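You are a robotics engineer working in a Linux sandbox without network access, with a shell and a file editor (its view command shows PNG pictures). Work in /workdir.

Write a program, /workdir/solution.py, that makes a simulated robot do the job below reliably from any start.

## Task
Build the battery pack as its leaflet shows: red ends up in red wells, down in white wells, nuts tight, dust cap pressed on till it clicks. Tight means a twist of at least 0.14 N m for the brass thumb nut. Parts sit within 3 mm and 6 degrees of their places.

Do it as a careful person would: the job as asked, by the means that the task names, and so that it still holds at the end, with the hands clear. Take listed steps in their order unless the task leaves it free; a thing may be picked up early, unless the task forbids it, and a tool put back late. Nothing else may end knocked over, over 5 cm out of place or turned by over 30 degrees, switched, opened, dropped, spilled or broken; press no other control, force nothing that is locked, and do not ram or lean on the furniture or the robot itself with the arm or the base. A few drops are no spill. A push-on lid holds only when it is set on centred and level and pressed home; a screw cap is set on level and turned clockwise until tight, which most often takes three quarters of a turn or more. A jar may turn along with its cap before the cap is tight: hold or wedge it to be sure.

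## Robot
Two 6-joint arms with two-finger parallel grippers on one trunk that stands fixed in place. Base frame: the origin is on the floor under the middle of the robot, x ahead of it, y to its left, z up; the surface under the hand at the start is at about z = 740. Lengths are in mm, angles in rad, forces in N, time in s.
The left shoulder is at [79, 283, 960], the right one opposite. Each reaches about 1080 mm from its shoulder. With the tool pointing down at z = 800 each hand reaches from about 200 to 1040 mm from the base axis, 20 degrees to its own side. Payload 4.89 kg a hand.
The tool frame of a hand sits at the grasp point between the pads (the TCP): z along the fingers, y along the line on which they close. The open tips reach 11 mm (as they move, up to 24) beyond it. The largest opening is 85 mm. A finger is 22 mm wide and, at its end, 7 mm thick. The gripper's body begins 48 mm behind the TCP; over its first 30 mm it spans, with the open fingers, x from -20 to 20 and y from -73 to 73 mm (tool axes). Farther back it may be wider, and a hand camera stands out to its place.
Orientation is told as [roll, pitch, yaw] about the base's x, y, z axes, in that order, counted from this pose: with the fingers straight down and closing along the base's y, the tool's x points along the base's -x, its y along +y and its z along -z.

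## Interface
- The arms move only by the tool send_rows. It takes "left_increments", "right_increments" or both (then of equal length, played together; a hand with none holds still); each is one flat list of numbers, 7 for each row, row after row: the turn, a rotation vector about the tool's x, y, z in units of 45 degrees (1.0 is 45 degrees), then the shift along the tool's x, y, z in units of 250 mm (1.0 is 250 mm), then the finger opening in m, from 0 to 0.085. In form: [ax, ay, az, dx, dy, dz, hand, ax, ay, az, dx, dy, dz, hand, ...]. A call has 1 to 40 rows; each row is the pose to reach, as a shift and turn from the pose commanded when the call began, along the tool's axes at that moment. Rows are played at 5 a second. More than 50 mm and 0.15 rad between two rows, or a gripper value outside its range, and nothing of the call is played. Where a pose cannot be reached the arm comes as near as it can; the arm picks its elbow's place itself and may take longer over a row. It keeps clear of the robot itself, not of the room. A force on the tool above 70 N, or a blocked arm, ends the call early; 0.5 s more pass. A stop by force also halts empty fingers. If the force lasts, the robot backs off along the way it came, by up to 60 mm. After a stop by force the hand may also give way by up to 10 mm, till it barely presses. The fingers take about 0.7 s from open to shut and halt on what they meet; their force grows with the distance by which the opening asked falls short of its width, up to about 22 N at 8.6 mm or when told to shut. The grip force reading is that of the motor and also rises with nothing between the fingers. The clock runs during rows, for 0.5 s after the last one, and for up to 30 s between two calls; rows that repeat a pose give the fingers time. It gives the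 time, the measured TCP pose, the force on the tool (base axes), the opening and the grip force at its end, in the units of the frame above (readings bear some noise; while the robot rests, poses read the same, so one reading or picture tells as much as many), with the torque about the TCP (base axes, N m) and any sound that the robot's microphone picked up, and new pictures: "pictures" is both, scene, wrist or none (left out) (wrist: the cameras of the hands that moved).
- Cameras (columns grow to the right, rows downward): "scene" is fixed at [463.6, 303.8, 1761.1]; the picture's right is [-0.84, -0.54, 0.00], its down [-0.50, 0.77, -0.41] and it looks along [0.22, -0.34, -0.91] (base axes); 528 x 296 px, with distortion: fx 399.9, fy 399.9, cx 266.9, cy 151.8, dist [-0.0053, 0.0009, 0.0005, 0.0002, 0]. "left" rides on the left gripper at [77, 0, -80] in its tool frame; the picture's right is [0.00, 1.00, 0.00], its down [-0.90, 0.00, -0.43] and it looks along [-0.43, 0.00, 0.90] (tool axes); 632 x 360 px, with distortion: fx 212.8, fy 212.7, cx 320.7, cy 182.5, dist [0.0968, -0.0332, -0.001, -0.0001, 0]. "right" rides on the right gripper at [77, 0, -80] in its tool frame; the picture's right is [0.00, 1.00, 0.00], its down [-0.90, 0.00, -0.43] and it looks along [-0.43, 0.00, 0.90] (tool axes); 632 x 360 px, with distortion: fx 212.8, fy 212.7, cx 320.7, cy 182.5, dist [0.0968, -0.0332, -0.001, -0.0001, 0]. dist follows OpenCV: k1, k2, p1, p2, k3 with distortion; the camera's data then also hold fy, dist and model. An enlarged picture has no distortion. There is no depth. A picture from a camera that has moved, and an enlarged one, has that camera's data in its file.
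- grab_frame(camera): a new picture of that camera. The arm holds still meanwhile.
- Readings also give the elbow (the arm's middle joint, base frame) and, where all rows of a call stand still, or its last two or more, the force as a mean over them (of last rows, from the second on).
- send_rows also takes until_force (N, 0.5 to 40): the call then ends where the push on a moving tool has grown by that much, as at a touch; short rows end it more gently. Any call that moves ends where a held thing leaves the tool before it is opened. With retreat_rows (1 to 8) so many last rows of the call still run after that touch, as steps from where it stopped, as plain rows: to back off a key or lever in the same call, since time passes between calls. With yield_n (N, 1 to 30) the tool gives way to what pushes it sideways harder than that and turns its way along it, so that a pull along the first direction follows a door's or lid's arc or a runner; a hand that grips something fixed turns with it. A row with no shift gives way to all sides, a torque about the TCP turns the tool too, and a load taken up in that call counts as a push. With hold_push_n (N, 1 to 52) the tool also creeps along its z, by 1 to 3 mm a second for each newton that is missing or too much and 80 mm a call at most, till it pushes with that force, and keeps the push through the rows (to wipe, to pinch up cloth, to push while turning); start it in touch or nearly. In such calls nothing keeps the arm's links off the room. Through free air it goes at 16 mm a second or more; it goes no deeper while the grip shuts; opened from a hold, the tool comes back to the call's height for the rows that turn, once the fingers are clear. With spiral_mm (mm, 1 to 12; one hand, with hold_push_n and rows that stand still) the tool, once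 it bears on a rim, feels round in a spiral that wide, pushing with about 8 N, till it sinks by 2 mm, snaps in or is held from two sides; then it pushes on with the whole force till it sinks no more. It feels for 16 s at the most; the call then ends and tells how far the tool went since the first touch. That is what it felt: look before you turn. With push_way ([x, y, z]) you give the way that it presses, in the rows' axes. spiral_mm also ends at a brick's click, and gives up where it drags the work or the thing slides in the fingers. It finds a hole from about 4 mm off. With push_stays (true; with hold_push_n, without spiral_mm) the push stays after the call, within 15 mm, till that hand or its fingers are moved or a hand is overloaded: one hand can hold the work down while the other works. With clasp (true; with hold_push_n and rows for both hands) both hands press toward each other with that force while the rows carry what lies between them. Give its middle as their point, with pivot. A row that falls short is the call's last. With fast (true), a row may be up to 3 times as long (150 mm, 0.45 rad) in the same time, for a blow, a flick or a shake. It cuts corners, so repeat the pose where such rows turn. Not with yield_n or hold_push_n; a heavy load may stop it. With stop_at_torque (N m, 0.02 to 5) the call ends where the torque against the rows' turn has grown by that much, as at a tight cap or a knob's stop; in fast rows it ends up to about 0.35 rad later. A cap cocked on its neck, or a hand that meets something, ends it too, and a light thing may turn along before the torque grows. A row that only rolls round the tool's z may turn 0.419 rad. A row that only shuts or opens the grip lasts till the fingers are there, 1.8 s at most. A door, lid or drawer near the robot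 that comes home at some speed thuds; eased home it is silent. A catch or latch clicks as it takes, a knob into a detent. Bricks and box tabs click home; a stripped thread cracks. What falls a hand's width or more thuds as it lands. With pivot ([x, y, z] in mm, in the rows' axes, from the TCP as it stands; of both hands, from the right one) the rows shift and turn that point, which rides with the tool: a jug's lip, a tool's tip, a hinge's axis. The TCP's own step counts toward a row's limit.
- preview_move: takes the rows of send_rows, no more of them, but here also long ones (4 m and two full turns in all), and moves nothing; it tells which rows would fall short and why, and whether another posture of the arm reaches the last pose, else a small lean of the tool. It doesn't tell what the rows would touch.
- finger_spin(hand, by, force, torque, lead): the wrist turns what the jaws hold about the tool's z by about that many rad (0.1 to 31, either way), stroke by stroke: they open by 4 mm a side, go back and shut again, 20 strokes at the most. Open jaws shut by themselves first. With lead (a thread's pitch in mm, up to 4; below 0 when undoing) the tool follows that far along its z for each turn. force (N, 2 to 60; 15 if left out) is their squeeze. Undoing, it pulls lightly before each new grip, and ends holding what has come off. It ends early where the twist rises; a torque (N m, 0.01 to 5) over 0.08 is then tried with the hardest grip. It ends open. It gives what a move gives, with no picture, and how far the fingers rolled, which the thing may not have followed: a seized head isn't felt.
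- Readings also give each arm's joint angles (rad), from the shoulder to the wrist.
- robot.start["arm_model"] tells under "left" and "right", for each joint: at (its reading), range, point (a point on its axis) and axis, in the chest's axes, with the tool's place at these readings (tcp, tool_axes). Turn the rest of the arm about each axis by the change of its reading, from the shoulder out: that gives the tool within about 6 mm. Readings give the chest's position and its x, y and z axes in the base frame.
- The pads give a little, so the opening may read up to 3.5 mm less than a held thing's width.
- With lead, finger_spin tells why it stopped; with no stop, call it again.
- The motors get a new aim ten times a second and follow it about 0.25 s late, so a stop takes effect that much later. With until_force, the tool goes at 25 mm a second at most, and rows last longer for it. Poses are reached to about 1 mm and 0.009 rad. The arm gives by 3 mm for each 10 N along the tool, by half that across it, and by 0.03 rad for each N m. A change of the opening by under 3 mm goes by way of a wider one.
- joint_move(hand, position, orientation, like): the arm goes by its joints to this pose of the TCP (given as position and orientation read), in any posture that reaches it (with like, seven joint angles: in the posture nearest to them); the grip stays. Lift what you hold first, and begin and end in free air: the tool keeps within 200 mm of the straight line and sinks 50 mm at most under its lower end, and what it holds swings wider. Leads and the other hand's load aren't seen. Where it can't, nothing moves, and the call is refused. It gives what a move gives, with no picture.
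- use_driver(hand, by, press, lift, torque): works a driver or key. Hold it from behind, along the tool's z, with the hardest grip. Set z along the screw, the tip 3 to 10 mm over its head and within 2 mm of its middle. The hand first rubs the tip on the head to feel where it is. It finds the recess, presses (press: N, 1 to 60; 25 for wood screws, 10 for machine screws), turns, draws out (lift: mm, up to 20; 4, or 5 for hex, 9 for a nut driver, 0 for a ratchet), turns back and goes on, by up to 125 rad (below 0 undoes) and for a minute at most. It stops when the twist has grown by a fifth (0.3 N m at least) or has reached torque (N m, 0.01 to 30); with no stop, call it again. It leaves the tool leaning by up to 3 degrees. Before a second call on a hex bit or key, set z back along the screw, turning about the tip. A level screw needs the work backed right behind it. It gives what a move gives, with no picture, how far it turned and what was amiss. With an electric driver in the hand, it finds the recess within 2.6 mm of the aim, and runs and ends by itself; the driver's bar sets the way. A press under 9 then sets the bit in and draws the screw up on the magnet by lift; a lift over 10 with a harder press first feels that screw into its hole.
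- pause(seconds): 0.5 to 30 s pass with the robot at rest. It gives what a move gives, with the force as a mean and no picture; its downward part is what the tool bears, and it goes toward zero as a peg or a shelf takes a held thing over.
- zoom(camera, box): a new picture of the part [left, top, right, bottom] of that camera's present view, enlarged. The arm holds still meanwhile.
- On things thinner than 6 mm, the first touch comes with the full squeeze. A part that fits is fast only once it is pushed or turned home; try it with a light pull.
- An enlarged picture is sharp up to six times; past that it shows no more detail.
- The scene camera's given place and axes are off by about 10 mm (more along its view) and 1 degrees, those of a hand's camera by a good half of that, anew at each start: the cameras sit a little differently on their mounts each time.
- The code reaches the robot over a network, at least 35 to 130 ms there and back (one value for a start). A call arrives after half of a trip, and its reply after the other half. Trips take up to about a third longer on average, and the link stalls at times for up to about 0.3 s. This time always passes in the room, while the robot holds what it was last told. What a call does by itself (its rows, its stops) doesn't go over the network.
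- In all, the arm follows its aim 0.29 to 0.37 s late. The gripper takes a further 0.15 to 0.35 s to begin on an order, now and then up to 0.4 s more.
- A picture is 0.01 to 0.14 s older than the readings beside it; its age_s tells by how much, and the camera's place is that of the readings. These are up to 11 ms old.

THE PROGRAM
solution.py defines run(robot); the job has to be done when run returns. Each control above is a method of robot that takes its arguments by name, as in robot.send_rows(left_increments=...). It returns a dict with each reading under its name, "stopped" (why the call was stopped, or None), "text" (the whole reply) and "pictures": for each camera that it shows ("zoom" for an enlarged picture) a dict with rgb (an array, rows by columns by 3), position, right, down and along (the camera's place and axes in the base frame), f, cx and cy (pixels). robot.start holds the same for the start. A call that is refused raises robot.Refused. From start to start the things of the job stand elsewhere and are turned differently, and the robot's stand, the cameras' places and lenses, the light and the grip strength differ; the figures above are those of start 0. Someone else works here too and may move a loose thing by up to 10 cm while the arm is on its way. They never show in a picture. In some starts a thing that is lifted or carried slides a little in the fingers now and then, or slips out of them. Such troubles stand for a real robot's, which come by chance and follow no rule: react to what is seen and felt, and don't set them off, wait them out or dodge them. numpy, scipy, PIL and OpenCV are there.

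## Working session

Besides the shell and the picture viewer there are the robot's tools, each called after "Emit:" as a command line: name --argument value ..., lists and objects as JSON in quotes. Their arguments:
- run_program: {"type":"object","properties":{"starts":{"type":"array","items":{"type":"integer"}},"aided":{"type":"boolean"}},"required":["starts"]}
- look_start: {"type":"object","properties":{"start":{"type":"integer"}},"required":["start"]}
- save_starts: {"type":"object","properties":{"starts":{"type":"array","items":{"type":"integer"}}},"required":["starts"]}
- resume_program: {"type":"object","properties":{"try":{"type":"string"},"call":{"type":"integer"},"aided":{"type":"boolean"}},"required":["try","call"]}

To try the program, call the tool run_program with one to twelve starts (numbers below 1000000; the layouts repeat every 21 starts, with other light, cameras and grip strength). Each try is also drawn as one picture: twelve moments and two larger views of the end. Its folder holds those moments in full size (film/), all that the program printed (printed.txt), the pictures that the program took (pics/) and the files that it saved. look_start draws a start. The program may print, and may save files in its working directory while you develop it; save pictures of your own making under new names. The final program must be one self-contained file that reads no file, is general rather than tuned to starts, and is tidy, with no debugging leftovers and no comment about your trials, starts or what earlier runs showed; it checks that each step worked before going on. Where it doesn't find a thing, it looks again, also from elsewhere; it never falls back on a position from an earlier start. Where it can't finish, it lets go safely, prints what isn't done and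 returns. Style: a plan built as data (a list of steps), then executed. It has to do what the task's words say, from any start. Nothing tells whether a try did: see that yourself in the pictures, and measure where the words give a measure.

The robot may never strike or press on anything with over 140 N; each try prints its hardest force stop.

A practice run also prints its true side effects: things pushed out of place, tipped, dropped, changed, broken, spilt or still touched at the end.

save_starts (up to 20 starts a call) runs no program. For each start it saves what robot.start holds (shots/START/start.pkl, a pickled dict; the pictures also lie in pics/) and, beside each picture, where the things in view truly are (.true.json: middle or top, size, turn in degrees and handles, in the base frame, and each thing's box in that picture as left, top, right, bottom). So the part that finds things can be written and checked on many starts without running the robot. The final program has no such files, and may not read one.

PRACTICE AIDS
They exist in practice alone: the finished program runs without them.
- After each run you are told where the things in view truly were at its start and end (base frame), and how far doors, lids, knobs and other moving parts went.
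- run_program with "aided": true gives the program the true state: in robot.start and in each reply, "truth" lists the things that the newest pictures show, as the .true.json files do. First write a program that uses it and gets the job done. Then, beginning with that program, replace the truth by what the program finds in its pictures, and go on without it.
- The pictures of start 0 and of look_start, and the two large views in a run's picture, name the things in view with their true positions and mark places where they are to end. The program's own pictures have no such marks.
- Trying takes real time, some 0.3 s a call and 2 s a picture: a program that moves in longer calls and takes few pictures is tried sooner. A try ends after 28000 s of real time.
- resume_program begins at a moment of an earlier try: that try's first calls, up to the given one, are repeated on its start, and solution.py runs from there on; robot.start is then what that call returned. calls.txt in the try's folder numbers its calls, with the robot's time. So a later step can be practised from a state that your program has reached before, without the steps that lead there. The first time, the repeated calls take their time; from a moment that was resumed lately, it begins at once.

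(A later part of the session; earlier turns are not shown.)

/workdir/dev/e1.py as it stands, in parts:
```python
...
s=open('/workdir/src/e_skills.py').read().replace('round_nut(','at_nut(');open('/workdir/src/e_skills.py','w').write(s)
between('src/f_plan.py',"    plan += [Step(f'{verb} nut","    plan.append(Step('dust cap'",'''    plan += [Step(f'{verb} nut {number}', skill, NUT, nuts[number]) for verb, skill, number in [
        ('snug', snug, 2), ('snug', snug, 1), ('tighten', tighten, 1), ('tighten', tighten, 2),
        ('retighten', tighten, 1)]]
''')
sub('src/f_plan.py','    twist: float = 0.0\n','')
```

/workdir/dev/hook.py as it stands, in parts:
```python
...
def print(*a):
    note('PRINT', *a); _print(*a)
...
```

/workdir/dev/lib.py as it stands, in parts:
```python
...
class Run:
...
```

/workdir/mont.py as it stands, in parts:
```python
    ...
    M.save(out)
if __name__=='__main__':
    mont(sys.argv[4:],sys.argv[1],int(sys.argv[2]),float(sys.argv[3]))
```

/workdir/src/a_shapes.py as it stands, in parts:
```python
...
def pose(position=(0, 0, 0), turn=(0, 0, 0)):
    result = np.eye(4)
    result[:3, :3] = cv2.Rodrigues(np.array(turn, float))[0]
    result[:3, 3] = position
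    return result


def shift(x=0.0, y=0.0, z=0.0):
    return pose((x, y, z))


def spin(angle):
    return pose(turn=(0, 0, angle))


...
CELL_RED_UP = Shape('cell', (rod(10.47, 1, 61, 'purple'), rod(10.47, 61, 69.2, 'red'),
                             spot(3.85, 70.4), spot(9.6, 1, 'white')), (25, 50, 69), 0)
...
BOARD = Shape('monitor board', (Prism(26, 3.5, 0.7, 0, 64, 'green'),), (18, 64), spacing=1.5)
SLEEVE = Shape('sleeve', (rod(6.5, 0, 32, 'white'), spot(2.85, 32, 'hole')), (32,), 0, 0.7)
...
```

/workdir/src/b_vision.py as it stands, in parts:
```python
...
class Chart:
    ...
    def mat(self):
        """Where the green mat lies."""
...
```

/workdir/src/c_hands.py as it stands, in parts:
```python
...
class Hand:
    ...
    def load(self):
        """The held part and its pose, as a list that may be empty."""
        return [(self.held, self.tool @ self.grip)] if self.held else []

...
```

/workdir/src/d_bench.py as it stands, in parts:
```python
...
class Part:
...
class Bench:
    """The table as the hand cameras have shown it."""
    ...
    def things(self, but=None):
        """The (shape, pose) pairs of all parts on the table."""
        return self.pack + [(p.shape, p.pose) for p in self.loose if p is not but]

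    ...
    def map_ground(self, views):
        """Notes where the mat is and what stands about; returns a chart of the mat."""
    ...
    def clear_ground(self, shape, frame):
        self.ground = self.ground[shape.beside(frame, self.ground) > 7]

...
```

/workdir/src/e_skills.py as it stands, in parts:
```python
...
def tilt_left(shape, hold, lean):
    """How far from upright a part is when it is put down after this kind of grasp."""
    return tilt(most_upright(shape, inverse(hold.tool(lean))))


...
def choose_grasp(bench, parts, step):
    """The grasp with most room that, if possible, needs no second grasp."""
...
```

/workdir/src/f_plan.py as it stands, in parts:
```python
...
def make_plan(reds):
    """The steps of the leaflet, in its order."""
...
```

```bash
cd /workdir && for r in 027_start35 027_start36 026_start31 026_start36 028_start35 028_start31 028_start36 028_start38 028_start40; do echo "-- $r"; grep " spin \|twisted" runs/$r/log.txt | cut -c1-170; done; cat dev/nut2.py | head -80; cat runs/012_start4/printed.txt | head -80
```

```text
-- 027_start35
 239.5 c101 spin 31 0.06 18.326 None [597.  173.2 861.3]
 300.3 c102 spin 15.446121026090267 0.06 15.446 None [597.2 173.6 859.8]
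 406.4 c130 spin 31 0.06 18.326 None [505.3 202.3 861. ]
 467.7 c131 spin 15.446121026090267 0.06 15.446 None [504.7 203.4 861.4]
 516.0 c145 spin 12 0.06 3.456 the twist at the wrist rose to the torque asked for [503.5 205.2 857.8]
 566.3 c156 spin 12 0.06 6.597 the twist at the wrist rose to the torque asked for [584.1 154.7 857.7]
 587.9 c169 twisted stopped in row 9 (left hand): the torque grew by the amount asked; the commanded pose is now the measured one [-0.01  0.02 -0.03] [-0.5 -0.5  1.2] 9.5
 608.3 c181 twisted stopped in row 9 (left hand): the torque grew by the amount asked; the commanded pose is now the measured one [ 0.08  0.01 -0.02] [0.9 1.6 2.1] 5.2
 626.2 c193 twisted stopped in row 3 (left hand): the torque grew by the amount asked; the commanded pose is now the measured one [ 0.02 -0.02 -0.03] [0.2 0.9 1.8] 10.2
-- 027_start36
 234.7 c93 spin 31 0.06 18.326 None [741.1  48.4 860.5]
 296.4 c94 spin 15.446121026090267 0.06 15.446 None [740.5  49.4 860.2]
 402.8 c122 spin 31 0.06 18.326 None [799.4 -26.9 862. ]
 464.3 c123 spin 15.446121026090267 0.06 15.446 None [798.9 -27.9 860.8]
 519.9 c138 spin 12 0.06 5.341 the twist at the wrist rose to the torque asked for [799.8 -26.5 856.2]
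 551.5 c150 spin 12 0.06 0.017 the twist at the wrist rose to the torque asked for [798.2 -27.4 858. ]
 587.2 c164 twisted stopped in row 23 (right hand): the torque grew by the amount asked; the commanded pose is now the measured one [-0.02  0.05 -0.04] [-0.7  0.   3.4] 9
 610.5 c175 twisted None [0.02 0.   0.02] [ 2.5  2.9 30.5] 10.7
 637.3 c188 twisted None [0.14 0.01 0.04] [ 0.7  3.9 32.1] 11.5
 663.0 c201 twisted None [-0.09  0.19  0.06] [-1.9  0.8 35.6] 10.5
-- 026_start31
 249.5 c92 spin 31 0.06 18.326 None [795.5  71.1 860.5]
 312.5 c93 spin 26.674 0.06 15.708 None [794.4  69.1 858.3]
 349.4 c94 spin 10.966 0.06 4.939 the twist at the wrist rose to the torque asked for [793.6  68.8 857.8]
-- 026_start36
 250.7 c92 spin 31 0.06 18.326 None [741.8  47.1 859.9]
 312.1 c93 spin 26.674 0.06 15.708 None [741.4  47.1 860.6]
 368.6 c94 spin 10.966 0.06 9.46 the twist at the wrist rose to the torque asked for [741.   47.8 859.4]
-- 028_start35
1506.4 c744 spin 31 0.06 18.326 None [668.2   2.5 863.2]
1568.4 c745 spin 15.446121026090267 0.06 15.446 None [667.    2.3 863.2]
1685.7 c782 spin 31 0.06 18.326 None [689.3  96.2 860.8]
1746.8 c783 spin 15.446121026090267 0.06 15.446 None [689.5  96.6 859.6]
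1797.0 c797 spin 12 0.06 4.695 the twist at the wrist rose to the torque asked for [689.5  96.5 857.2]
1836.3 c808 spin 12 0.06 2.635 the twist at the wrist rose to the torque asked for [665.5   3.3 858.2]
1861.1 c820 twisted stopped in row 24 (left hand): the torque grew by the amount asked; the commanded pose is now the measured one [ 0.02  0.   -0.08] [0.2 0.7 2.8] 9.1
1884.5 c832 twisted stopped in row 11 (left hand): the torque grew by the amount asked; the commanded pose is now the measured one [-0.01  0.01 -0.02] [1.4 0.  2. ] 9.7
1903.0 c844 twisted stopped in row 3 (left hand): the torque grew by the amount asked; the commanded pose is now the measured one [ 0.01  0.03 -0.07] [0.3 0.3 2.6] 8.3
-- 028_start31
1219.6 c582 spin 31 0.06 18.326 None [719.2 141.1 862. ]
1283.0 c583 spin 15.446121026090267 0.06 15.446 None [719.6 141.3 860. ]
1388.9 c610 spin 31 0.06 18.326 None [766.1  57.7 860.1]
1451.2 c611 spin 15.446121026090267 0.06 15.446 None [766.6  57.6 857.3]
1502.6 c625 spin 12 0.06 2.967 the twist at the wrist rose to the torque asked for [766.6  57.  859.2]
1544.5 c636 spin 12 0.06 2.635 the twist at the wrist rose to the torque asked for [719.1 140.8 858.1]
1567.9 c648 twisted None [0.1  0.15 0.07] [-2.6  0.3 29.8] 8.7
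1597.5 c662 twisted None [-0.06  0.35  0.16] [-3.   0.4 33.2] 9.2
1626.3 c676 twisted stopped in row 19 (left hand): the torque grew by the amount asked; the commanded pose is now the measured one [-0.02  0.13 -0.01] [-2.   0.7  2.3] 8.
1647.8 c688 twisted stopped in row 7 (left hand): the torque grew by the amount asked; the commanded pose is now the measured one [ 0.03  0.02 -0.02] [-0.5 -0.7  2.3] 8.8
1669.0 c699 twisted stopped in row 11 (left hand): the torque grew by the amount asked; the commanded pose is now the measured one [0.   0.08 0.  ] [-3.1  0.7  3.7] 8.8
-- 028_start36
1823.2 c890 spin 31 0.06 18.326 None [798.5  49.9 861.1]
1884.7 c891 spin 15.446121026090267 0.06 15.446 None [799.1  50.6 859.4]
1989.4 c918 spin 31 0.06 18.326 None [858.1 -25.5 859.2]
2050.6 c919 spin 15.446121026090267 0.06 15.446 None [858.9 -25.1 857.5]
2102.8 c933 spin 12 0.06 4.363 the twist at the wrist rose to the torque asked for [859.3 -25.5 858.1]
2143.8 c944 spin 12 0.06 2.653 the twist at the wrist rose to the torque asked for [798.5  48.7 858.7]
2167.4 c956 twisted None [0.   0.33 0.13] [-3.2 -1.  30. ] 9.8
2195.9 c970 twisted stopped in row 13 (left hand): the torque grew by the amount asked; the commanded pose is now the measured one [0.   0.06 0.  ] [-0.8  1.   4.6] 10.0
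2215.2 c982 twisted stopped in row 3 (left hand): the torque grew by the amount asked; the commanded pose is now the measured one [-0.03  0.04 -0.01] [-0.3 -0.7  4. ] 10.
2237.1 c994 twisted stopped in row 11 (left hand): the torque grew by the amount asked; the commanded pose is now the measured one [ 0.07  0.07 -0.04] [-0.3 -0.1  3. ] 9.
-- 028_start38
1176.7 c582 spin 31 0.06 18.326 None [421.5 143.5 861.7]
1238.4 c583 spin 15.446121026090267 0.06 15.446 None [422.  144.3 859.8]
1348.4 c613 spin 31 0.06 18.326 None [436.6  48.6 860. ]
1410.4 c614 spin 15.446121026090267 0.06 15.446 None [436.3  48.8 858.7]
1461.3 c628 spin 12 0.06 4.328 the twist at the wrist rose to the torque asked for [437.4  49.  856.9]
1503.6 c639 spin 12 0.06 2.234 the twist at the wrist rose to the torque asked for [422.7 143.6 858. ]
1528.8 c651 twisted None [0.02 0.17 0.2 ] [-2.4 -0.3 27.5] 10.1
1553.0 c665 twisted stopped in row 3 (left hand): the torque grew by the amount asked; the commanded pose is now the measured one [ 0.03  0.01 -0.01] [ 1.1 -0.2  1.7] 9.8
1572.3 c677 twisted stopped in row 3 (left hand): the torque grew by the amount asked; the commanded pose is now the measured one [ 0.02 -0.01  0.02] [-0.5  0.1  1.2] 10.
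1598.7 c689 twisted stopped in row 24 (left hand): the torque grew by the amount asked; the commanded pose is now the measured one [ 0.03  0.03 -0.05] [-0.3  0.8  2.6] 8.
-- 028_start40
1274.8 c663 spin 31 0.06 18.326 None [533.2 238.8 863.2]
1337.4 c664 spin 15.446121026090267 0.06 15.446 None [532.5 239.8 862.1]
1441.7 c691 spin 31 0.06 18.326 None [558.  146.8 861.9]
1503.1 c692 spin 15.446121026090267 0.06 15.446 None [558.1 146.5 859.8]
1550.7 c706 spin 12 0.06 3.002 the twist at the wrist rose to the torque asked for [558.4 145.9 857.6]
1593.0 c717 spin 12 0.06 3.351 the twist at the wrist rose to the torque asked for [532.9 239.2 857.7]
1616.8 c729 twisted None [-0.04  0.24  0.13] [-3.2 -2.  30.2] 9.0
1645.0 c743 twisted stopped in row 25 (left hand): the torque grew by the amount asked; the commanded pose is now the measured one [ 0.03 -0.01  0.  ] [0.6 0.8 3.2] 8.7
1664.0 c755 twisted stopped in row 3 (left hand): the torque grew by the amount asked; the commanded pose is now the measured one [ 0.    0.   -0.01] [ 0.5 -0.4  1.8] 10.
1687.4 c767 twisted stopped in row 16 (left hand): the torque grew by the amount asked; the commanded pose is now the measured one [0.03 0.   0.  ] [0.5 1.4 1.6] 9.1

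def tell(bench, hand, text):
    hand.look(corners(CASE, bench.case, 8))
    T = hand.link.reading['truth']; T = T['things'] if isinstance(T, dict) else T
    note(text, [(t['name'][-4:], *map(int, t['centre']), int(t['yaw']), t['tilt']) for t in T if t['name'] in ('brass thumb nut', 'pack case', 'grey pack lid') and t['centre'][2] > 760])
def sp(bench, hand, **k):
    r = hand.link.do('finger_spin', hand=hand.name, lead=PITCH, **k)
    hand.aim, hand.opening = hand.tool, hand.gap
    tell(bench, hand, f"spin {k} -> {r['fingers rolled']} {r.get('strokes')} z {hand.tool[2,3]:.1f} gap {hand.gap}")
    return r
def over(bench, hand, seat, up):
    place = (bench.case @ seat)[:3, 3] + (0, 0, up)
    goal = pose(place, (0, 0, hand.bearing(hand.aim))) @ HOLDS[NUT][0].tool(0)
    bench.travel(hand, shift(z=30) @ goal, 34)
    bench.measure_case(hand)
    place = (bench.case @ seat)[:3, 3] + (0, 0, up)
    hand.move(pose(place, (0, 0, hand.bearing(hand.aim))) @ HOLDS[NUT][0].tool(0))
def twist(bench, hand, by, limit):
    hand.set_fingers(0)
    n = 8
    y0 = yaw_of(hand.tool)
    stopped = hand.play([hand.aim @ spin(by * (k + 1) / n) for k in range(n)], stop_at_torque=limit)
    t = [hand.read('ft_torque')[2]] + [hand.link.do('pause', seconds=0.5)[hand.name + '_ft_torque'][2] for _ in range(3)]
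    hand.set_fingers(32)
    tell(bench, hand, f'twist {by} {limit} turned {yaw_of(hand.tool) - y0:.3f} {t}')
def screw_on(bench, step):
    hand, seat = fetch(bench, step)
    lower_in(bench, hand, step, seat)
    release(hand, 8)
    place = (bench.case @ seat)[:3, 3] + (0, 0, THREAD_LENGTH)
    hand.move(pose(place, (0, 0, yaw_of(hand.aim))) @ HOLDS[NUT][0].tool(0))
    tell(bench, hand, 'placed')
    left = 31
    while left > 0.3:
        r = sp(bench, hand, by=left, force=15)
        left -= r['fingers rolled']
        if r['stopped']: break
    if step.text.endswith('1'):
        hand.move(shift(z=25) @ hand.aim, pace=0.4)
        bench.fitted.append((NUT, seat))
        _S['seat1'] = seat
        return
    for k in range(12):
        if sp(bench, hand, by=1.0, force=15, torque=0.05)['stopped']: break
    over(bench, hand, _S['seat1'], 0.5)
    for k in range(12):
        if sp(bench, hand, by=1.0, force=15, torque=0.05)['stopped']: break
    twist(bench, hand, 0.5, 0.1)
    twist(bench, hand, 0.5, 0.15)
    sp(bench, hand, by=6, force=15, torque=0.2)
    over(bench, hand, seat, 0)
    twist(bench, hand, 0.5, 0.1)
    sp(bench, hand, by=6, force=15, torque=0.2)
    twist(bench, hand, 0.3, 0.15)
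    twist(bench, hand, -0.3, 0.1)
    over(bench, hand, _S['seat1'], 0)
    twist(bench, hand, 0.3, 0.15)
    sp(bench, hand, by=6, force=40, torque=0.25)
    twist(bench, hand, 0.3, 0.15)
    twist(bench, hand, -0.3, 0.1)
    hand.move(shift(z=45) @ hand.aim, pace=0.4)
    bench.fitted.append((NUT, seat))
_mp = make_plan
def make_plan(reds):
    return [replace(s, skill=screw_on) if s.shape is NUT else s for s in _mp(reds)]
```

```bash
cd /workdir
cat src/d_bench.py; cat dev/t1.py dev/lib.py
```

```text
# ---------------------------------------------------------------- what stands where

KIT = [((GRID,), 1), ((CONTACTS,), 1), ((LID,), 1), ((BOARD,), 1), (CELLS, 6),
       ((CAP,), 1), ((NUT,), 2), ((SLEEVE, LYING_SLEEVE), 2)]       # the looks of a part, how many
SURVEY_POSES = [(560, 320, 0), (690, 220, 0), (800, 320, 0.2), (800, 110, 0.2), (560, 110, 0),
                (450, 250, 0)]      # x, y to the hand's own side, lean
SURVEY_BOX = (96, 0, 536, 250)
CARRY = STUD_TOP + 14
VIEWPOINTS = [(0, 15, 250), (-1.55, 15, 165), (0, -55, 165), (1.55, 15, 165)]    # yaw, back, height


@dataclass(eq=False)
class Part:
    shape: Shape
    pose: np.ndarray
    awry: bool = False      # it does not stand upright on the table
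    sought: bool = False    # it has been measured from all round

    @property
    def skin(self):
        return carry(self.pose, self.shape.skin)

    def lies_against(self, shape, frame):
        return self.skin[:, 2].min() < TABLE + 12 and shape.beside(frame, self.skin).min() < 18

    def stands_on(self, other):
        return (self.pose[2, 3] > other.pose[2, 3] + 6
                and other.shape.beside(other.pose, self.pose[:3, 3]) < self.shape.radius)


def sought_part(shape, frame):
    """The loose part that a search has found at this pose."""
    if shape in UPSIDE_DOWN and tilt(frame) > 2.8:
        shape, frame = UPSIDE_DOWN[shape], frame @ shape.upending
    awry = tilt(frame) > 0.06 or frame[2, 3] > TABLE + 2.5
    upright = pose((*shape.middle(frame)[:2, 3], TABLE), (0, 0, heading(frame)))
    return Part(shape, frame if awry else upright, awry, sought=True)


def corners(shape, frame, margin):
    """Points that enclose a shape with a margin."""
    points = [[p.x + sx * (p.hx + margin), p.y + sy * (p.hy + margin), z] for p in shape.solids
              for sx in (1, -1) for sy in (1, -1) for z in (p.z0, p.z1)]
    return carry(frame, points)


def clearance(hand, tool, opening, points):
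    """How near the hand, coming in along its fingers, and its arm get to these points."""
    links = hand.posture(tool)
    if links is None:
        return -np.inf
    local = carry(inverse(tool), points)
    local = local[np.linalg.norm(local[:, :2], axis=1) < 140]
    camera = np.maximum(CAMERA_BODY.distance(local), local[:, 2] - CAMERA_BODY.z1)
    high = points[points[:, 2] > links[:, 2].min() - 105]
    arm = np.linalg.norm(high[:, None] - links, axis=2) - 65
    over_table = np.r_[links[:, 2] - 65, carry(tool, CAMERA_CORNERS)[:, 2]] - TABLE
    return min(values.min(initial=40)
               for values in (gripper(opening).distance(local), camera, arm, over_table))


class Bench:
    """The table as the hand cameras have shown it."""

    def __init__(self, robot):
        link = Link(robot)
        self.hands = [Hand(link, 'left'), Hand(link, 'right')]
        self.case = None
        self.fitted = []                    # (shape, pose in the case's frame)
        self.loose = []
        self.astray = None                  # a part that left the fingers or its place
        self.vain_searches = 0
        self.first_views = []
        self.failed_grasps = []             # since the last good grasp
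        self.case_moves = 0                 # likewise
        self.ground = np.zeros((0, 3))      # points on top of all that is not a part
        self.mat = None                     # its two far corners
        self.likely = None                  # how well each place of its chart may hold a part

    @property
    def pack(self):
        return [(CASE, self.case)] + [(shape, self.case @ seat) for shape, seat in self.fitted]

    @property
    def bare_studs(self):
        return STUDS[sum(shape is NUT for shape, _ in self.fitted):]

    @property
    def tall(self):
        return self.ground[self.ground[:, 2] > TABLE + STUD_TOP]

    def other(self, hand):
        return self.hands[hand is self.hands[0]]

    def things(self, but=None):
        """The (shape, pose) pairs of all parts on the table."""
        return self.pack + [(p.shape, p.pose) for p in self.loose if p is not but]

    def obstacles(self, but=None):
        ground = self.ground[but.shape.beside(but.pose, self.ground) > 5] if but else self.ground
        return np.vstack([ground] + [carry(frame, shape.skin) for shape, frame in self.things(but)])

    # ---- getting about

    def nearest_hand(self, frame):
        return min(self.hands, key=lambda hand: np.linalg.norm((hand.base - frame[:3, 3])[:2]))

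    def lifted(self, hand, tool):
        """The pose, raised till the hand and its load clear the studs."""
        points = [carry(tool, (0, 0, 30)), *carry(tool, CAMERA_CORNERS)]
        if hand.held:
            points += [*carry(tool @ hand.grip, hand.held.skin)]
        return hand.within_reach(shift(z=max(0, TABLE + CARRY - np.min(points, 0)[2])) @ tool)

    def travel(self, hand, goal, opening=None, alone=True):
        """Goes up, across and down, round the leaflets, with the other arm out of the way."""
        if alone:
            self.park(self.other(hand))
        start, end = self.lifted(hand, hand.aim), self.lifted(hand, goal)

        def room(way):
            return min(clearance(hand, tool @ shift(z=30), Hand.OPEN, self.tall)
                       for a, b in zip(way, way[1:])
                       for tool in hand.line(a, b, np.arange(1, 8) / 8))

        middle = hand.line(start, end, [0.5])[0]
        ways = [[start, end]] + [[start, shift(-back, 0, 30) @ middle, end] for back in (70, 160)]
        way = ways[0] if room(ways[0]) > 12 else max(ways, key=room)
        for tool in [*way, goal]:
            if not np.allclose(tool, hand.aim, atol=0.02) and (tool is not start or
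                                                              tool[2, 3] > hand.aim[2, 3] + 3):
                hand.move(tool, 0.65 if hand.held else 1, None if tool is start else opening)

    def park(self, hand):
        if np.linalg.norm((hand.aim - hand.rest)[:3, 3]) > 10:
            self.travel(hand, hand.rest, alone=False)

    # ---- surveying

    def views_of_table(self):
        views = []
        for hand, (x, y, lean) in itertools.product(self.hands, SURVEY_POSES):
            self.travel(hand, tool_pose((x, y * hand.side, 1060), 0, lean), Hand.OPEN)
            views.append(hand.view(SURVEY_BOX))
        return views

    def views_round(self, hand, middle, points):
        """Pictures of these points from four sides."""
        views = []
        for yaw, back, height in VIEWPOINTS:
            tool = hand.within_reach(pose(middle, (0, 0, yaw)) @ tool_pose((-back, 0, height)))
            while clearance(hand, tool, Hand.OPEN, self.tall) < 20 and tool[2, 3] < TABLE + 380:
                tool = hand.within_reach(shift(-15, 0, 8) @ tool)
            self.travel(hand, tool, Hand.OPEN)
            views.append(hand.look(points))
        return views

    def survey(self):
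        """Looks over the whole table and notes the case, the loose parts and all else."""
        views = self.first_views = self.views_of_table()
        for hand in self.hands:
            hand.camera.learn_tint([view for view in views if view.camera is hand.camera])
        self.find_case(self.map_ground(views))
        self.find_parts(self.map_ground(views))
        for shape, frame in self.things():
            self.clear_ground(shape, frame)
            if shape is BOARD:
                holder = BOARD_HOLDER.outline(BOARD_HOLDER.z1, 6)[0]
                self.ground = np.vstack([self.ground, carry(frame, holder)])

    def chart_mat(self, views):
        return Chart(views, np.mean(self.mat, axis=0), np.ptp(self.mat, axis=0) / 2 + 120)

    def off_mat(self, places):
        return np.maximum(self.mat[0] - places, places - self.mat[1]).max(-1).clip(0)

    def map_ground(self, views):
        """Notes where the mat is and what stands about; returns a chart of the mat."""
        wide = Chart(views, (730, 0), np.array([430, 700]), 4.0)
        heights, leaflets = wide.relief()
        mat = wide.places[wide.mat()]
        self.mat = mat.min(0), mat.max(0)
        chart = self.chart_mat(views)
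        nearness = 1 / (1 + (self.off_mat(chart.places) / 70) ** 4)
        self.likely = nearness * ~chart.taken_from(wide, leaflets)
        sparse = (np.indices(wide.shape) % 3 == 0).all(0)
        standing = (heights > 0) & (sparse | (self.off_mat(wide.places) < 70) & ~leaflets)
        self.ground = np.c_[wide.places[standing], TABLE + heights[standing]]
        return chart

    def matches(self, chart, looks, margin):
        """What has one of these looks and is not known yet, best first, as (score, part)."""
        def vacant(foot):
            points = chart.points(foot + margin + 1)
            return self.likely * np.all([shape.distance(carry(inverse(frame), points)) > margin
                                         for shape, frame in self.things()], axis=0)

        found = []
        matches = [(score, Part(SLEEVE if look is LYING_SLEEVE else look, frame)) for look in looks
                   for foot in ((0, PLATE_TOP) if look in SMALL_PARTS else (0,))
                   for score, frame in chart.find(look, 12, vacant(foot), foot)]
        for score, part in sorted(matches, key=lambda match: -match[0]):
            if all(apart(part.pose, other.pose) > 15 for _, other in found):
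                found.append((score, part))
        return found

    def clear_ground(self, shape, frame):
        self.ground = self.ground[shape.beside(frame, self.ground) > 7]

    def find_case(self, chart):
        """Finds the case, and calibrates each camera on it."""
        red_wells = np.minimum(1, 8 * chart.share_round('red', DECK, 70))     # unlike the cell tray
        guess = chart.find(CASE, 1, self.likely * red_wells)[0][1]
        for hand in reversed(self.hands):
            views = self.views_round(hand, guess[:3, 3], corners(CASE, guess, 25))
            guesses = [Chart([view], guess[:2, 3], 110).find(CASE, 1)[0][1] for view in views]
            guess = calibrate(views, [nearest_turn(g, guess, np.pi) for g in guesses])
        self.case = guess

    def find_parts(self, chart):
        """Notes the best matches for the parts of the kit as the loose parts."""
        self.loose = []
        for looks, count in KIT:
            best = self.matches(chart, looks, 6)[:count]
            self.loose += [part for score, part in best if score > 0.1]

    # ---- seeking what has gone astray

    def evidence_round(self, shape, middle, half):
        box = middle + np.array(list(itertools.product((half, -half), (half, -half), (30, -30))))
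        views = self.views_round(self.nearest_hand(pose(middle)), middle, box)
        return Evidence(views, shape, self.things())

    def leads(self, shape, place):
        """Points at which a part may be: first round this place, then all over the table."""
        def alike(views, least):
            looks = next(looks for looks, _ in KIT if shape in looks)
            found = self.matches(self.chart_mat(views), looks, 12)
            return [shape.middle(part.pose)[:3, 3] for score, part in found if score > least]

        near = self.evidence_round(shape, np.r_[place, TABLE + 30], 130)
        yield from alike(near.views, 0.35)[:1]
        yield from near.leads(place, 150, 2, self.first_views)
        far = Evidence(self.views_of_table(), shape, self.things())
        most = 4 + 4 * (self.vain_searches % 3)     # a repeated search follows further leads
        middle, half = np.mean(self.mat, axis=0), np.ptp(self.mat, axis=0) / 2
        kinds = alike(far.views, 0), far.leads(middle, half + 150, most, self.first_views)
        for rank, kind in itertools.product(range(most - 4, most), kinds):
            yield from kind[rank:rank + 1]

    def seek(self):
        """Finds the part that is astray, however it lies, and notes it as loose."""
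        shape = CELL_RED_UP if self.astray.shape in CELLS else self.astray.shape
        for lead in self.leads(shape, self.astray.pose[:2, 3]):
            evidence = self.evidence_round(shape, lead, max(shape.radius, shape.height / 2) + 30)
            fit = evidence.fit(lead)
            note(f'seek {lead} fill {evidence.filling(fit.pose[None])[0]:.2f} tilt {tilt(fit.pose):.2f}', fit, pose(lead), shape, evidence.views[-1])
            middle = shape.middle(fit.pose)[:3, 3]
            known = any(np.linalg.norm(other.middle(frame)[:3, 3] - middle) < 9
                        for other, frame in self.things() if other.name == shape.name)
            coloured = evidence.filling(fit.pose[None])[0] + fit.support > 0.6
            if fit.support > 0.6 and fit.count > 250 and coloured and not known:
                self.loose.insert(0, sought_part(shape, fit.pose))
                self.astray, self.vain_searches = None, 0
                return
        self.vain_searches += 1
        raise Trouble(f'the {shape.name} is nowhere to be seen')

    def miss(self, part):
        """Notes that a part is not where it was seen."""
        self.loose.remove(part)
        self.astray = part

    # ---- measuring from close by

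    def measure_case(self, hand, extra=()):
        """Brings the case's pose up to date; extra parts may sit in it beside the fitted ones."""
        def others(case, parts):
            return [(shape, case @ seat) for shape, seat in parts] + hand.load

        def fit_near(guess, reach):
            whole = refine([view], stack, guess, sigmas, others(guess, rest), reach=reach)
            bare = refine([view], CASE, whole.pose, np.minimum(sigmas, PLAY),
                          others(whole.pose, rest + plates))
            return bare if whole.support > 0.35 else whole

        plates = [(shape, seat) for shape, seat in self.fitted if shape in PLATES]
        rest = [(shape, seat) for shape, seat in self.fitted if shape not in PLATES] + [*extra]
        stack = stacked(plates)
        covered = hand.held in PLATES
        sigmas = UNTURNED if covered else ON_TABLE
        view = hand.look(corners(stack, self.case, 8))
        fit = fit_near(self.case, 1.2)
        for span in () if covered else (6, 30, 110):
            if fit.support > 0.6:
                break
            guesses = [self.case]
            if span > 6:
                view = hand.look(corners(stack, self.case, span))
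                matches = Chart([view], self.case[:2, 3], span + 70).find(stack, 2)
                guesses = [nearest_turn(frame, self.case, np.pi) for _, frame in matches]
            for guess in guesses:
                spans = {0: (7.5, 1.5), 1: (7.5, 1.5), 5: (0.18, 0.03)}
                guess = search([view], stack, guess, spans, others(guess, rest))
                fit = best_of([fit, fit_near(guess, 2.0)])
        note('case', fit, self.case, CASE, view)
        if fit.support < 0.5:
            raise Trouble('the case is not where it was')
        self.case = fit.pose
        return view

    def overlook(self, extra=()):
        """Measures the case with an empty hand, which stays above it."""
        hand = self.nearest_hand(self.case)
        yaw = hand.bearing(tool_pose(self.case[:3, 3]))
        above = pose(self.case[:3, 3], (0, 0, yaw)) @ tool_pose((20, 0, 190))
        self.travel(hand, hand.within_reach(above), Hand.OPEN)
        return hand, self.measure_case(hand, extra)

    def measure_part(self, hand, part):
        """Measures a loose part that stands upright; returns the view if it is there."""
        others = self.things(but=part)
        view = hand.look(corners(part.shape, part.pose, 22))
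        chart = Chart([view], part.pose[:2, 3], part.shape.radius + 30, 1.0)
        close, foot = chart.distances(part.pose) < 20, part.pose[2, 3] - TABLE
        score, match = chart.find(part.shape, 1, close, foot)[0]
        if part.shape in CELLS:
            part.shape = view.cell_at(match)
        shape = part.shape

        def fit_at(z, guess):
            spans = {0: (6, 1), 1: (6, 1), 5: (0.2 if shape.period else 0, 0.025)}
            guess = search([view], shape, shift(z=TABLE + z - guess[2, 3]) @ guess, spans, others)
            return refine([view], shape, guess, ON_TABLE, others)

        def merit(fit):
            ring = shape.solids[0].grown(5).outline(0, 2)[0]
            ring = ring[view.unhidden(ring, fit.pose, [(shape, fit.pose)])]
            on_mat, raised = view.share('floor', ring, fit.pose), fit.pose[2, 3] > TABLE + 2
            return fit.support + 0.4 * (1 - on_mat if raised else on_mat)

        feet = {0, PLATE_TOP if shape in SMALL_PARTS else 0 if shape in PLATES else HOLDER_FLOOR}
        fit = max((fit_at(z, guess) for z in feet for guess in (match, part.pose)), key=merit)
        note(f'part {score:.2f}', fit, part.pose, shape, view)
        if fit.support < (0.5 if score > 0.12 or apart(fit.pose, part.pose) < 3 else 0.72):
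            return None
        part.pose = nearest_turn(fit.pose, part.pose, shape.period)
        return view

    def grip_holds(self, hand):
        """Whether the held part still sits in the fingers as it was gripped."""
        view = hand.look(corners(hand.held, hand.tool @ hand.grip, 6))
        expected = view.tool @ hand.grip
        fit = refine([view], hand.held, expected, (2, 2, FIXED, FIXED, FIXED, FIXED), self.pack,
                     feet=True, axes=view.tool)
        note('grip', fit, expected, hand.held, view)
        return fit.support > 0.35 and np.linalg.norm((fit.pose - expected)[:3, 3]) < 2.5

    def sits_at(self, hand, shape, seat, slack=3.0, all_round=False):
        """Whether the camera of an empty hand over the case shows a part at this seat."""
        if shape is BOARD:
            above = self.case @ shift(z=155)
            sides = [above @ spin(yaw) @ tool_pose((30, 0, 0)) for yaw in (np.pi / 2, -np.pi / 2)]
            hand.move(hand.within_reach(min(sides, key=hand.awkwardness)))
        self.measure_case(hand, [(shape, seat)])
        expected = self.case @ seat
        box = corners(shape, expected, 8)
        views = self.views_round(hand, expected[:3, 3], box) if all_round else [hand.look(box)]
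        axes = shape.middle(expected)
        axes = axes @ spin(np.arctan2(*(views[0].frame - axes)[1::-1, 3]))
        raised = search(views[:1], shape, expected, {0: (1, 1), 1: (1, 1), 2: (16, 1)}, self.pack)
        fit = best_of(refine(views, shape, shift(z=rise) @ expected, ON_SEAT, self.pack, axes=axes)
                      for rise in (0, raised[2, 3] - expected[2, 3]))
        note('seated', fit, expected, shape, views[0])
        if shape in CELLS and views[0].cell_at(fit.pose) is not shape:
            return False
        return fit.support > 0.5 and (fit.pose - expected)[2, 3] < slack and tilt(fit.pose) < 0.05
from lib import *
import types
S=pickle.load(open('/workdir/shots/0/start.pkl','rb'))
robot=types.SimpleNamespace(start=S)
B=Bench(robot); B.case=pose((766,113,740),(0,0,np.radians(170))); B.mat=(np.array([320,-450.]),np.array([1050,450.]))
B.fitted=[(CELL_RED_UP,shift(x,y,5)) for x,y in WELLS]
def fill(f,hx,hy,z): return carry(f,[(x,y,z) for x in np.arange(-hx,hx+1,4) for y in np.arange(-hy,hy+1,4)])
B.ground=np.vstack([fill(pose((745,280,740),(0,0,1.4)),75,48,20),fill(pose((852,160,740),(0,0,1.57)),45,15,30)])
p=Part(BOARD,B.case@pose((-50,-61,3.5))@pose(turn=(0,np.pi/2,0))@spin(np.pi/2),True,True); B.loose=[p]
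print(carry(p.pose,BOARD.skin).min(0),carry(p.pose,BOARD.skin).max(0))
step=[s for s in make_plan([1]*6) if s.shape is BOARD][0]
B.failed_grasps=[choose_grasp(B,[p],step)]; g=choose_grasp(B,[p],step); print(g.room,g.cost,g.narrow,p.lies_against(CASE,B.case))
import lib
lib.note=print
B.travel=lambda *a: 1/0
t=time.time()
try: B.overlook=lambda: (B.hands[0],0); go_for(B,[p],step)
except ZeroDivisionError: print(time.time()-t)
import glob,pickle,json,time,sys
for f in sorted(glob.glob('/workdir/src/[a-z]_*.py')): exec(compile(open(f).read(),f,'exec'))
from PIL import Image
def overlay(view,shape,frame,others=(),feet=False,im=None,col=(255,0,255)):
    im=view.rgb.copy() if im is None else im
    for u,v in expected_edges(view,shape,frame,others,feet)[1]:
        cv2.circle(im,(int(round(u*16)),int(round(v*16))),12,col,-1,cv2.LINE_AA,4)
    return im
def sheet(ims,out,cols=3,scale=1):
    ims=[cv2.resize(i,(int(632*scale),int(357*scale)),interpolation=cv2.INTER_AREA) for i in ims]
    while len(ims)%cols: ims.append(0*ims[0])
    Image.fromarray(np.vstack([np.hstack(ims[i:i+cols]) for i in range(0,len(ims),cols)])).save(out)
def truth(s):
    T={}
    for c in ['scene','left','right']:
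        for t in json.load(open(f'/workdir/shots/{s}/pics/000_{c}.true.json'))['things']: T[(t['name'],tuple(t['centre']))]=t
    return list(T.values())
def note(*a): pass
class Run:
    def __init__(s,name):
        s.dir=glob.glob(f'/workdir/runs/{name}')[0]
        s.L=pickle.load(open(s.dir+'/views.pkl','rb'))
        s.cams={n:Camera(dict(f=212.8,cx=320.7,cy=182.5,rgb=np.zeros((360,632,3)))) for n in('left','right')}
        s.files=sorted(glob.glob(s.dir+'/pics/*_zoom.png'),key=lambda f:int(f.split('/')[-1].split('_')[0]))
        for e in s.L:
            c=s.cams[e['side']];c.error=e['error'];c.mat=e['mat'];c.learn_place(inverse(e['tool'])@camera_pose(e['pic']))
        s.c={}
    def __getitem__(s,i):
        if i not in s.c:
            e=s.L[i];pic=dict(e['pic'],rgb=np.array(Image.open(s.files[i]).convert('RGB')))
            v=View(pic,s.cams[e['side']],e['tool'],round(e['gap']));v.e=e;s.c[i]=v
        return s.c[i]
def cm(v):
    im=np.zeros_like(v.rgb)
    for n,c in dict(pale=(180,170,150),floor=(90,110,150),mat=(90,140,100),dark=(50,50,50),white=(255,255,255),red=(255,0,0),orange=(255,128,0),yellow=(255,255,0),green=(0,200,0),blue=(0,0,255),purple=(160,0,255)).items(): im[v.colours[n]>0]=c
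    return im
def rz_map(pairs,rs,zs,near=False):
    """edge strength of circles (r,z) about the z axis of frames"""
    a=np.linspace(0,2*np.pi,90,endpoint=False);out=0
    for v,f in pairs:
        g=np.sqrt((cv2.Sobel(v.smooth,cv2.CV_32F,1,0)**2+cv2.Sobel(v.smooth,cv2.CV_32F,0,1)**2).sum(2))
        eye=(inverse(f)@v.frame)[:3,3];aa=np.arctan2(eye[1],eye[0])+(a-np.pi)/2.2 if near else a
        P=np.stack(np.broadcast_arrays(rs[None,:,None]*np.cos(aa),rs[None,:,None]*np.sin(aa),zs[:,None,None]),-1)
        px=v.project(P.reshape(-1,len(a),3),f).astype(np.float32)
        out=out+np.sqrt(cv2.remap(g,px,None,cv2.INTER_LINEAR)).mean(1).reshape(len(zs),len(rs))
    return out/len(pairs)
def peaks(M,rs,zs,n=6):
    from scipy import ndimage
    I=np.argwhere(M==ndimage.maximum_filter(M,5));I=sorted(I,key=lambda i:-M[tuple(i)])[:n]
    return [(round(float(rs[j]),2),round(float(zs[i]),2),round(float(M[i,j]),2)) for i,j in I]

NAMES={'case':CASE,'purple':CELL_RED_UP,'monitor':BOARD,'sleeve':SLEEVE,'grid':GRID,'contact':CONTACTS,'lid':LID,'nut':NUT,'cap':CAP}
def true_things(T):
    out=[]
    for t in T:
        sh=[s for k,s in NAMES.items() if k in t['name']][0]
        if sh is CELL_RED_UP and t['tilt']>170: sh=CELL_RED_DOWN
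        h=107 if sh is CASE else 70 if sh in CELLS else sh.height
        out.append((sh,pose((*t['centre'][:2],t['centre'][2]-h/2),(0,0,np.radians(t['yaw']))),t))
    return out
```

```bash
cd /workdir/dev && cat > u2.py <<'E'
from lib import *
import types
S=pickle.load(open('/workdir/shots/0/start.pkl','rb'))
robot=types.SimpleNamespace(start=S)
B=Bench(robot); B.case=pose((866,113,740),(0,0,np.radians(170))); B.mat=(np.array([380,-450.]),np.array([1050,450.]))
B.ground=np.array([[1000,0,750.]])
plan=make_plan([1]*6)
for shape,z in ((BOARD,3.5),(SLEEVE,6.5),(CELL_RED_UP,10.5)):
  step=[s for s in plan if s.shape is shape][0]
  for place in ((473,-80),(690,42),(560,250)):
    out=[]
    for h in range(0,360,30):
        mid=pose((*place,740+z),(0,0,np.radians(h)))@pose(turn=(0,np.pi/2,0))@spin(np.pi/2)
        p=Part(shape,mid@shift(z=-shape.height/2),True,True); B.loose=[p]
        g=choose_grasp(B,[p],step)
        out.append(f'{h}:{g.hand.name[0]}{g.cost:.0f}/{g.lean}/{tilt_left(g.shape,g.hold,g.lean):.1f}')
    print(shape.name,place,' '.join(out))
E
time python3 u2.py
```

```text
monitor board (473, -80) 0:r59/-1.0/0.0 30:r59/0.8/0.0 60:r58/-1.0/0.0 90:r58/-1.0/0.0 120:r58/-1.0/0.0 150:r57/-1.0/0.0 180:r56/-1.0/0.0 210:r56/-1.0/0.0 240:r57/-1.0/0.0 270:r57/-1.0/0.0 300:r58/-1.0/0.0 330:r58/-1.0/0.0
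monitor board (690, 42) 0:r59/-1.0/0.0 30:l102/1.0/1.0 60:l58/-1.0/0.0 90:l57/-1.0/0.0 120:l57/-1.0/0.0 150:l56/-1.0/0.0 180:l56/-1.0/0.0 210:r56/-1.0/0.0 240:r56/-1.0/0.0 270:r57/-1.0/0.0 300:r58/-1.0/0.0 330:r58/-1.0/0.0
monitor board (560, 250) 0:l59/0.8/0.0 30:l58/-1.0/0.0 60:l58/-1.0/0.0 90:l58/-1.0/0.0 120:l57/-1.0/0.0 150:l56/-1.0/0.0 180:l56/-1.0/0.0 210:l57/-1.0/0.0 240:l57/-1.0/0.0 270:l58/-1.0/0.0 300:l58/-1.0/0.0 330:l59/-1.0/0.0
sleeve (473, -80) 0:r43/-1.0/0.0 30:r42/-1.0/0.0 60:r43/-1.0/0.0 90:r44/-1.0/0.0 120:r44/-1.0/0.0 150:r43/-1.0/0.0 180:r43/-1.0/0.0 210:r42/-1.0/0.0 240:r43/-1.0/0.0 270:r44/-1.0/0.0 300:r44/-1.0/0.0 330:r43/-1.0/0.0
sleeve (690, 42) 0:l43/-1.0/0.0 30:r42/-1.0/0.0 60:r43/-1.0/0.0 90:r44/-1.0/0.0 120:l43/-1.0/0.0 150:l42/-1.0/0.0 180:l43/-1.0/0.0 210:r42/-1.0/0.0 240:r43/-1.0/0.0 270:r44/-1.0/0.0 300:l43/-1.0/0.0 330:l42/-1.0/0.0
sleeve (560, 250) 0:l42/-1.0/0.0 30:l43/-1.0/0.0 60:l44/-1.0/0.0 90:l44/-1.0/0.0 120:l44/-1.0/0.0 150:l43/-1.0/0.0 180:l42/-1.0/0.0 210:l43/-1.0/0.0 240:l44/-1.0/0.0 270:l44/-1.0/0.0 300:l44/-1.0/0.0 330:l43/-1.0/0.0
cell (473, -80) 0:r36/0.8/0.0 30:r36/0.8/0.0 60:r36/0.8/0.0 90:r37/0.8/0.0 120:r37/0.8/0.0 150:r38/0.8/0.0 180:r38/0.8/0.0 210:r38/-0.8/0.0 240:r38/0.8/0.0 270:r38/0.8/0.0 300:r37/0.8/0.0 330:r37/0.8/0.0
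cell (690, 42) 0:r43/-1.0/0.0 30:l46/0.8/0.0 60:l42/-1.0/0.0 90:l38/0.8/0.0 120:l38/0.8/0.0 150:l38/-0.8/0.0 180:r39/0.8/0.0 210:l38/0.8/0.0 240:l37/0.8/0.0 270:l37/0.8/0.0 300:r37/0.8/0.0 330:r37/0.8/0.0
cell (560, 250) 0:l36/0.8/0.0 30:l36/0.8/0.0 60:l37/0.8/0.0 90:l37/0.8/0.0 120:l38/0.8/0.0 150:l38/0.8/0.0 180:l38/-0.8/0.0 210:l38/0.8/0.0 240:l38/0.8/0.0 270:l37/0.8/0.0 300:l37/0.8/0.0 330:l36/0.8/0.0
real	0m17.872s
user	0m17.801s
sys	0m0.056s
```

```bash
cd /workdir && cat dev/last.py; python3 dev/last.py 028_start37 147 156 3
```

```text
import sys,glob,cv2,numpy as np
from PIL import Image
run=sys.argv[1];a=int(sys.argv[2]);b=int(sys.argv[3]);cols=int(sys.argv[4]) if len(sys.argv)>4 else 3
fs=sorted(glob.glob(f'/workdir/runs/{run}/pics/*_zoom.png'),key=lambda f:int(f.split('/')[-1].split('_')[0]))
print(len(fs))
ims=[]
for f in fs[a:b or None]:
    im=cv2.resize(np.array(Image.open(f).convert('RGB')),(int(1500/cols),int(1500/cols*357/632)),interpolation=cv2.INTER_AREA)
    cv2.putText(im,f'{fs.index(f)} '+f.split('/')[-1].split('_')[0],(4,16),0,0.55,(255,0,255),2);ims.append(im)
while len(ims)%cols: ims.append(0*ims[0])
Image.fromarray(np.vstack([np.hstack(ims[i:i+cols]) for i in range(0,len(ims),cols)])).save('/workdir/v/last.png')
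417
```

View /workdir/v/last.png

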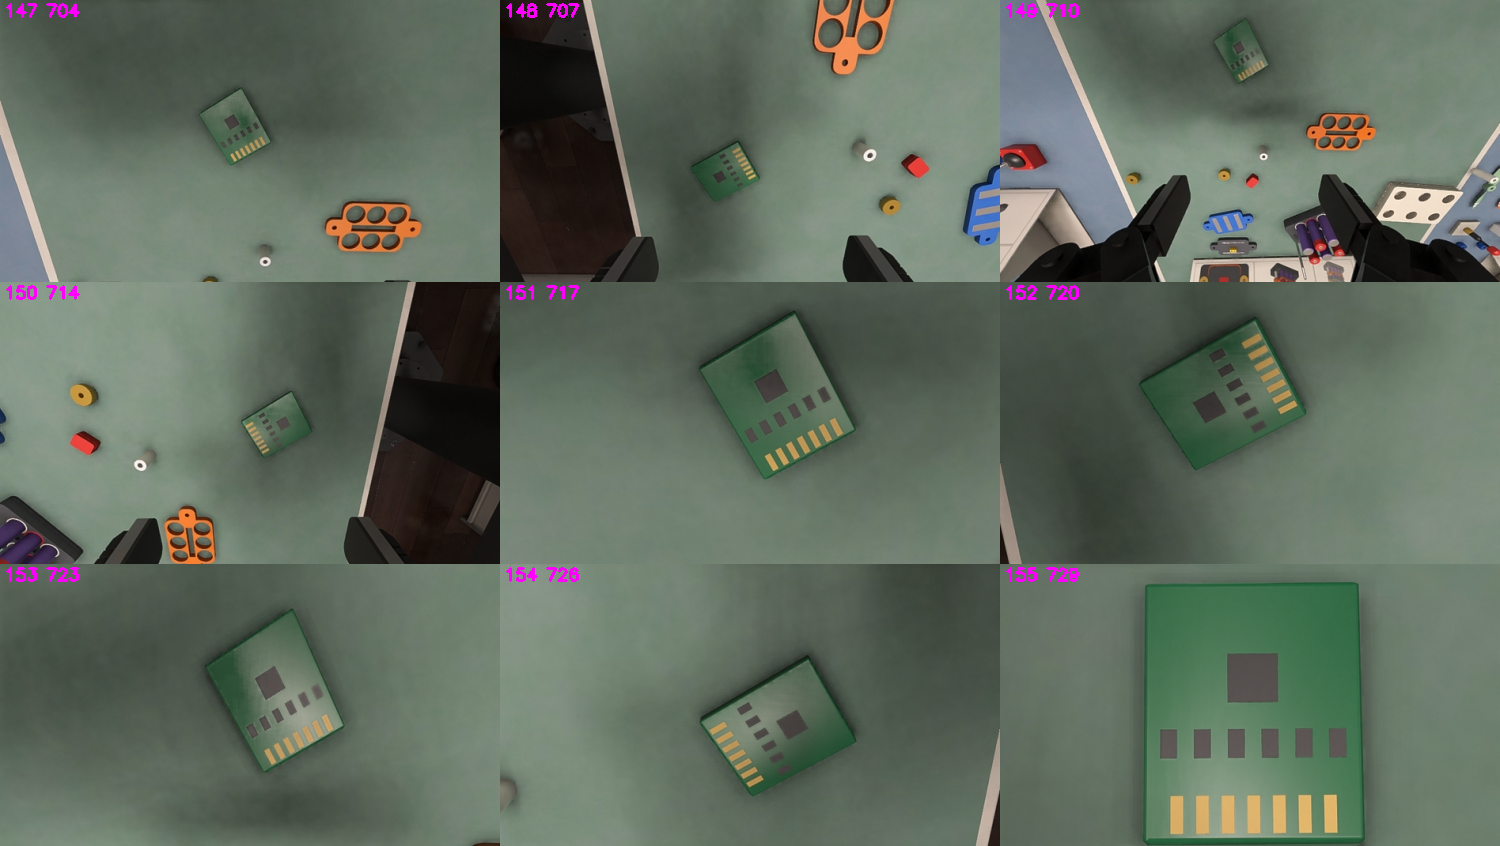

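```bash
cd /workdir/dev && grep -n "def relief" -A32 ../src/b_vision.py; cat > u3.py <<'E'
from lib import *
import types
def bench_of(name):
    S=pickle.load(open('/workdir/shots/0/start.pkl','rb'))
    B=Bench(types.SimpleNamespace(start=S)); R=Run(name)
    B.map_ground([R[i] for i in range(12)])
    known=[e['known'] for e in R.L if len(e['known'])>5][0]
    B.case=known[0][1]; B.loose=[Part(globals()[n],f) for n,f in known[1:]]
    for s,f in B.things(): B.clear_ground(s,f)
    return B
if __name__=='__main__':
  ims=[]
  for s in (37,35,31,36,38,40):
    B=bench_of(f'028_start{s}')
    im=np.zeros((450,720,3),np.uint8)+40
    def px(x,y): return (int((720-y)/2),int((1180-x)/2))
    cv2.rectangle(im,px(*B.mat[0]),px(*B.mat[1]),(0,120,0),1)
    for x,y,z in B.ground[np.argsort(B.ground[:,2])]:
        c=cv2.applyColorMap(np.uint8([[min(255,z-740)]]),cv2.COLORMAP_JET)[0,0][::-1]
        cv2.circle(im,px(x,y),2,[int(v) for v in c],-1)
    cv2.putText(im,str(s),(5,20),0,0.7,(255,255,255),2)
    ims.append(im); print(s,B.mat)
  Image.fromarray(np.vstack([np.hstack(ims[i:i+2]) for i in (0,2,4)])).save('/workdir/v/g.png')
E
time python3 u3.py
```

```text
417:    def relief(self):
418-        """How high things stand at each place, and where the leaning leaflets are."""
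419-        covered = ~self.opened(self.share('floor', 0) > 0.45, 24)
420-        leaflets = self.opened(covered, 170) & (self.places[..., 0] > 550)
421-        standing = self.opened(self.share('floor', 0) < 0.4, 28)
422-        standing |= ~self.seen_through(['floor', 'pale'], 0)
423-        heights = np.zeros(self.shape)
424-        for z in range(10, 120, 10):
425-            heights[standing] = z
426-            standing &= ~self.seen_through(['floor'] if z < 20 else ['floor', 'pale'], z)
427-        depth = np.zeros(self.shape[1])
428-        for row, leaning in zip(heights, leaflets):
429-            depth = (depth + self.step) * leaning
430-            row[leaning] = np.minimum(LEAFLET_SLOPE * depth, LEAFLET_TOP)[leaning]
431-        return heights, leaflets
432-
433-    def find(self, shape, most, weights=1.0, foot=0.0):
434-        """The places that, so weighted, look most like the shape, best first, as (score, pose)."""
435-        half = int((shape.radius + 7) / self.step)
436-        axis = np.arange(half, -half - 1, -1) * self.step
437-        grid = np.dstack([*np.meshgrid(axis, axis, indexing='ij'), np.zeros((len(axis),) * 2)])
438-        up, too_long = np.array([0, 0, 1.0]), 3 * shape.radius + 45
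439-        size = [fft.next_fast_len(length + 2 * half, True) for length in self.shape]
440-        layers = {(colour, z): fft.rfft2(self.patches(colour, foot + z, too_long), size)
441-                  for z in shape.levels for colour in set(shape.paint(grid + z * up).flat) - {''}}
442-        best, best_yaw = np.full(self.shape, -1.0), np.zeros(self.shape)
443-        for yaw in np.arange(0, shape.period, min(0.2, 7 / shape.radius)) if shape.period else [0]:
444-            local = carry(spin(-yaw), grid)
445-            close, spectrum = shape.distance(local) < 7, 0
446-            for (colour, z), layer in layers.items():
447-                own = shape.paint(local + z * up) == colour
448-                kernel = own / own.sum() - (close & ~own) / (close & ~own).sum()
449-                spectrum = spectrum + layer * fft.rfft2(np.float32(kernel / len(layers)), size)
37 (array([ 356., -324.]), array([1136.,  356.]))
35 (array([ 356., -372.]), array([1132.,  304.]))
31 (array([ 356., -324.]), array([1136.,  356.]))
36 (array([ 408., -272.]), array([1156.,  408.]))
38 (array([ 300., -372.]), array([1036.,  308.]))
40 (array([ 308., -272.]), array([1084.,  408.]))
real	1m12.644s
user	1m12.218s
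sys	0m0.173s
```

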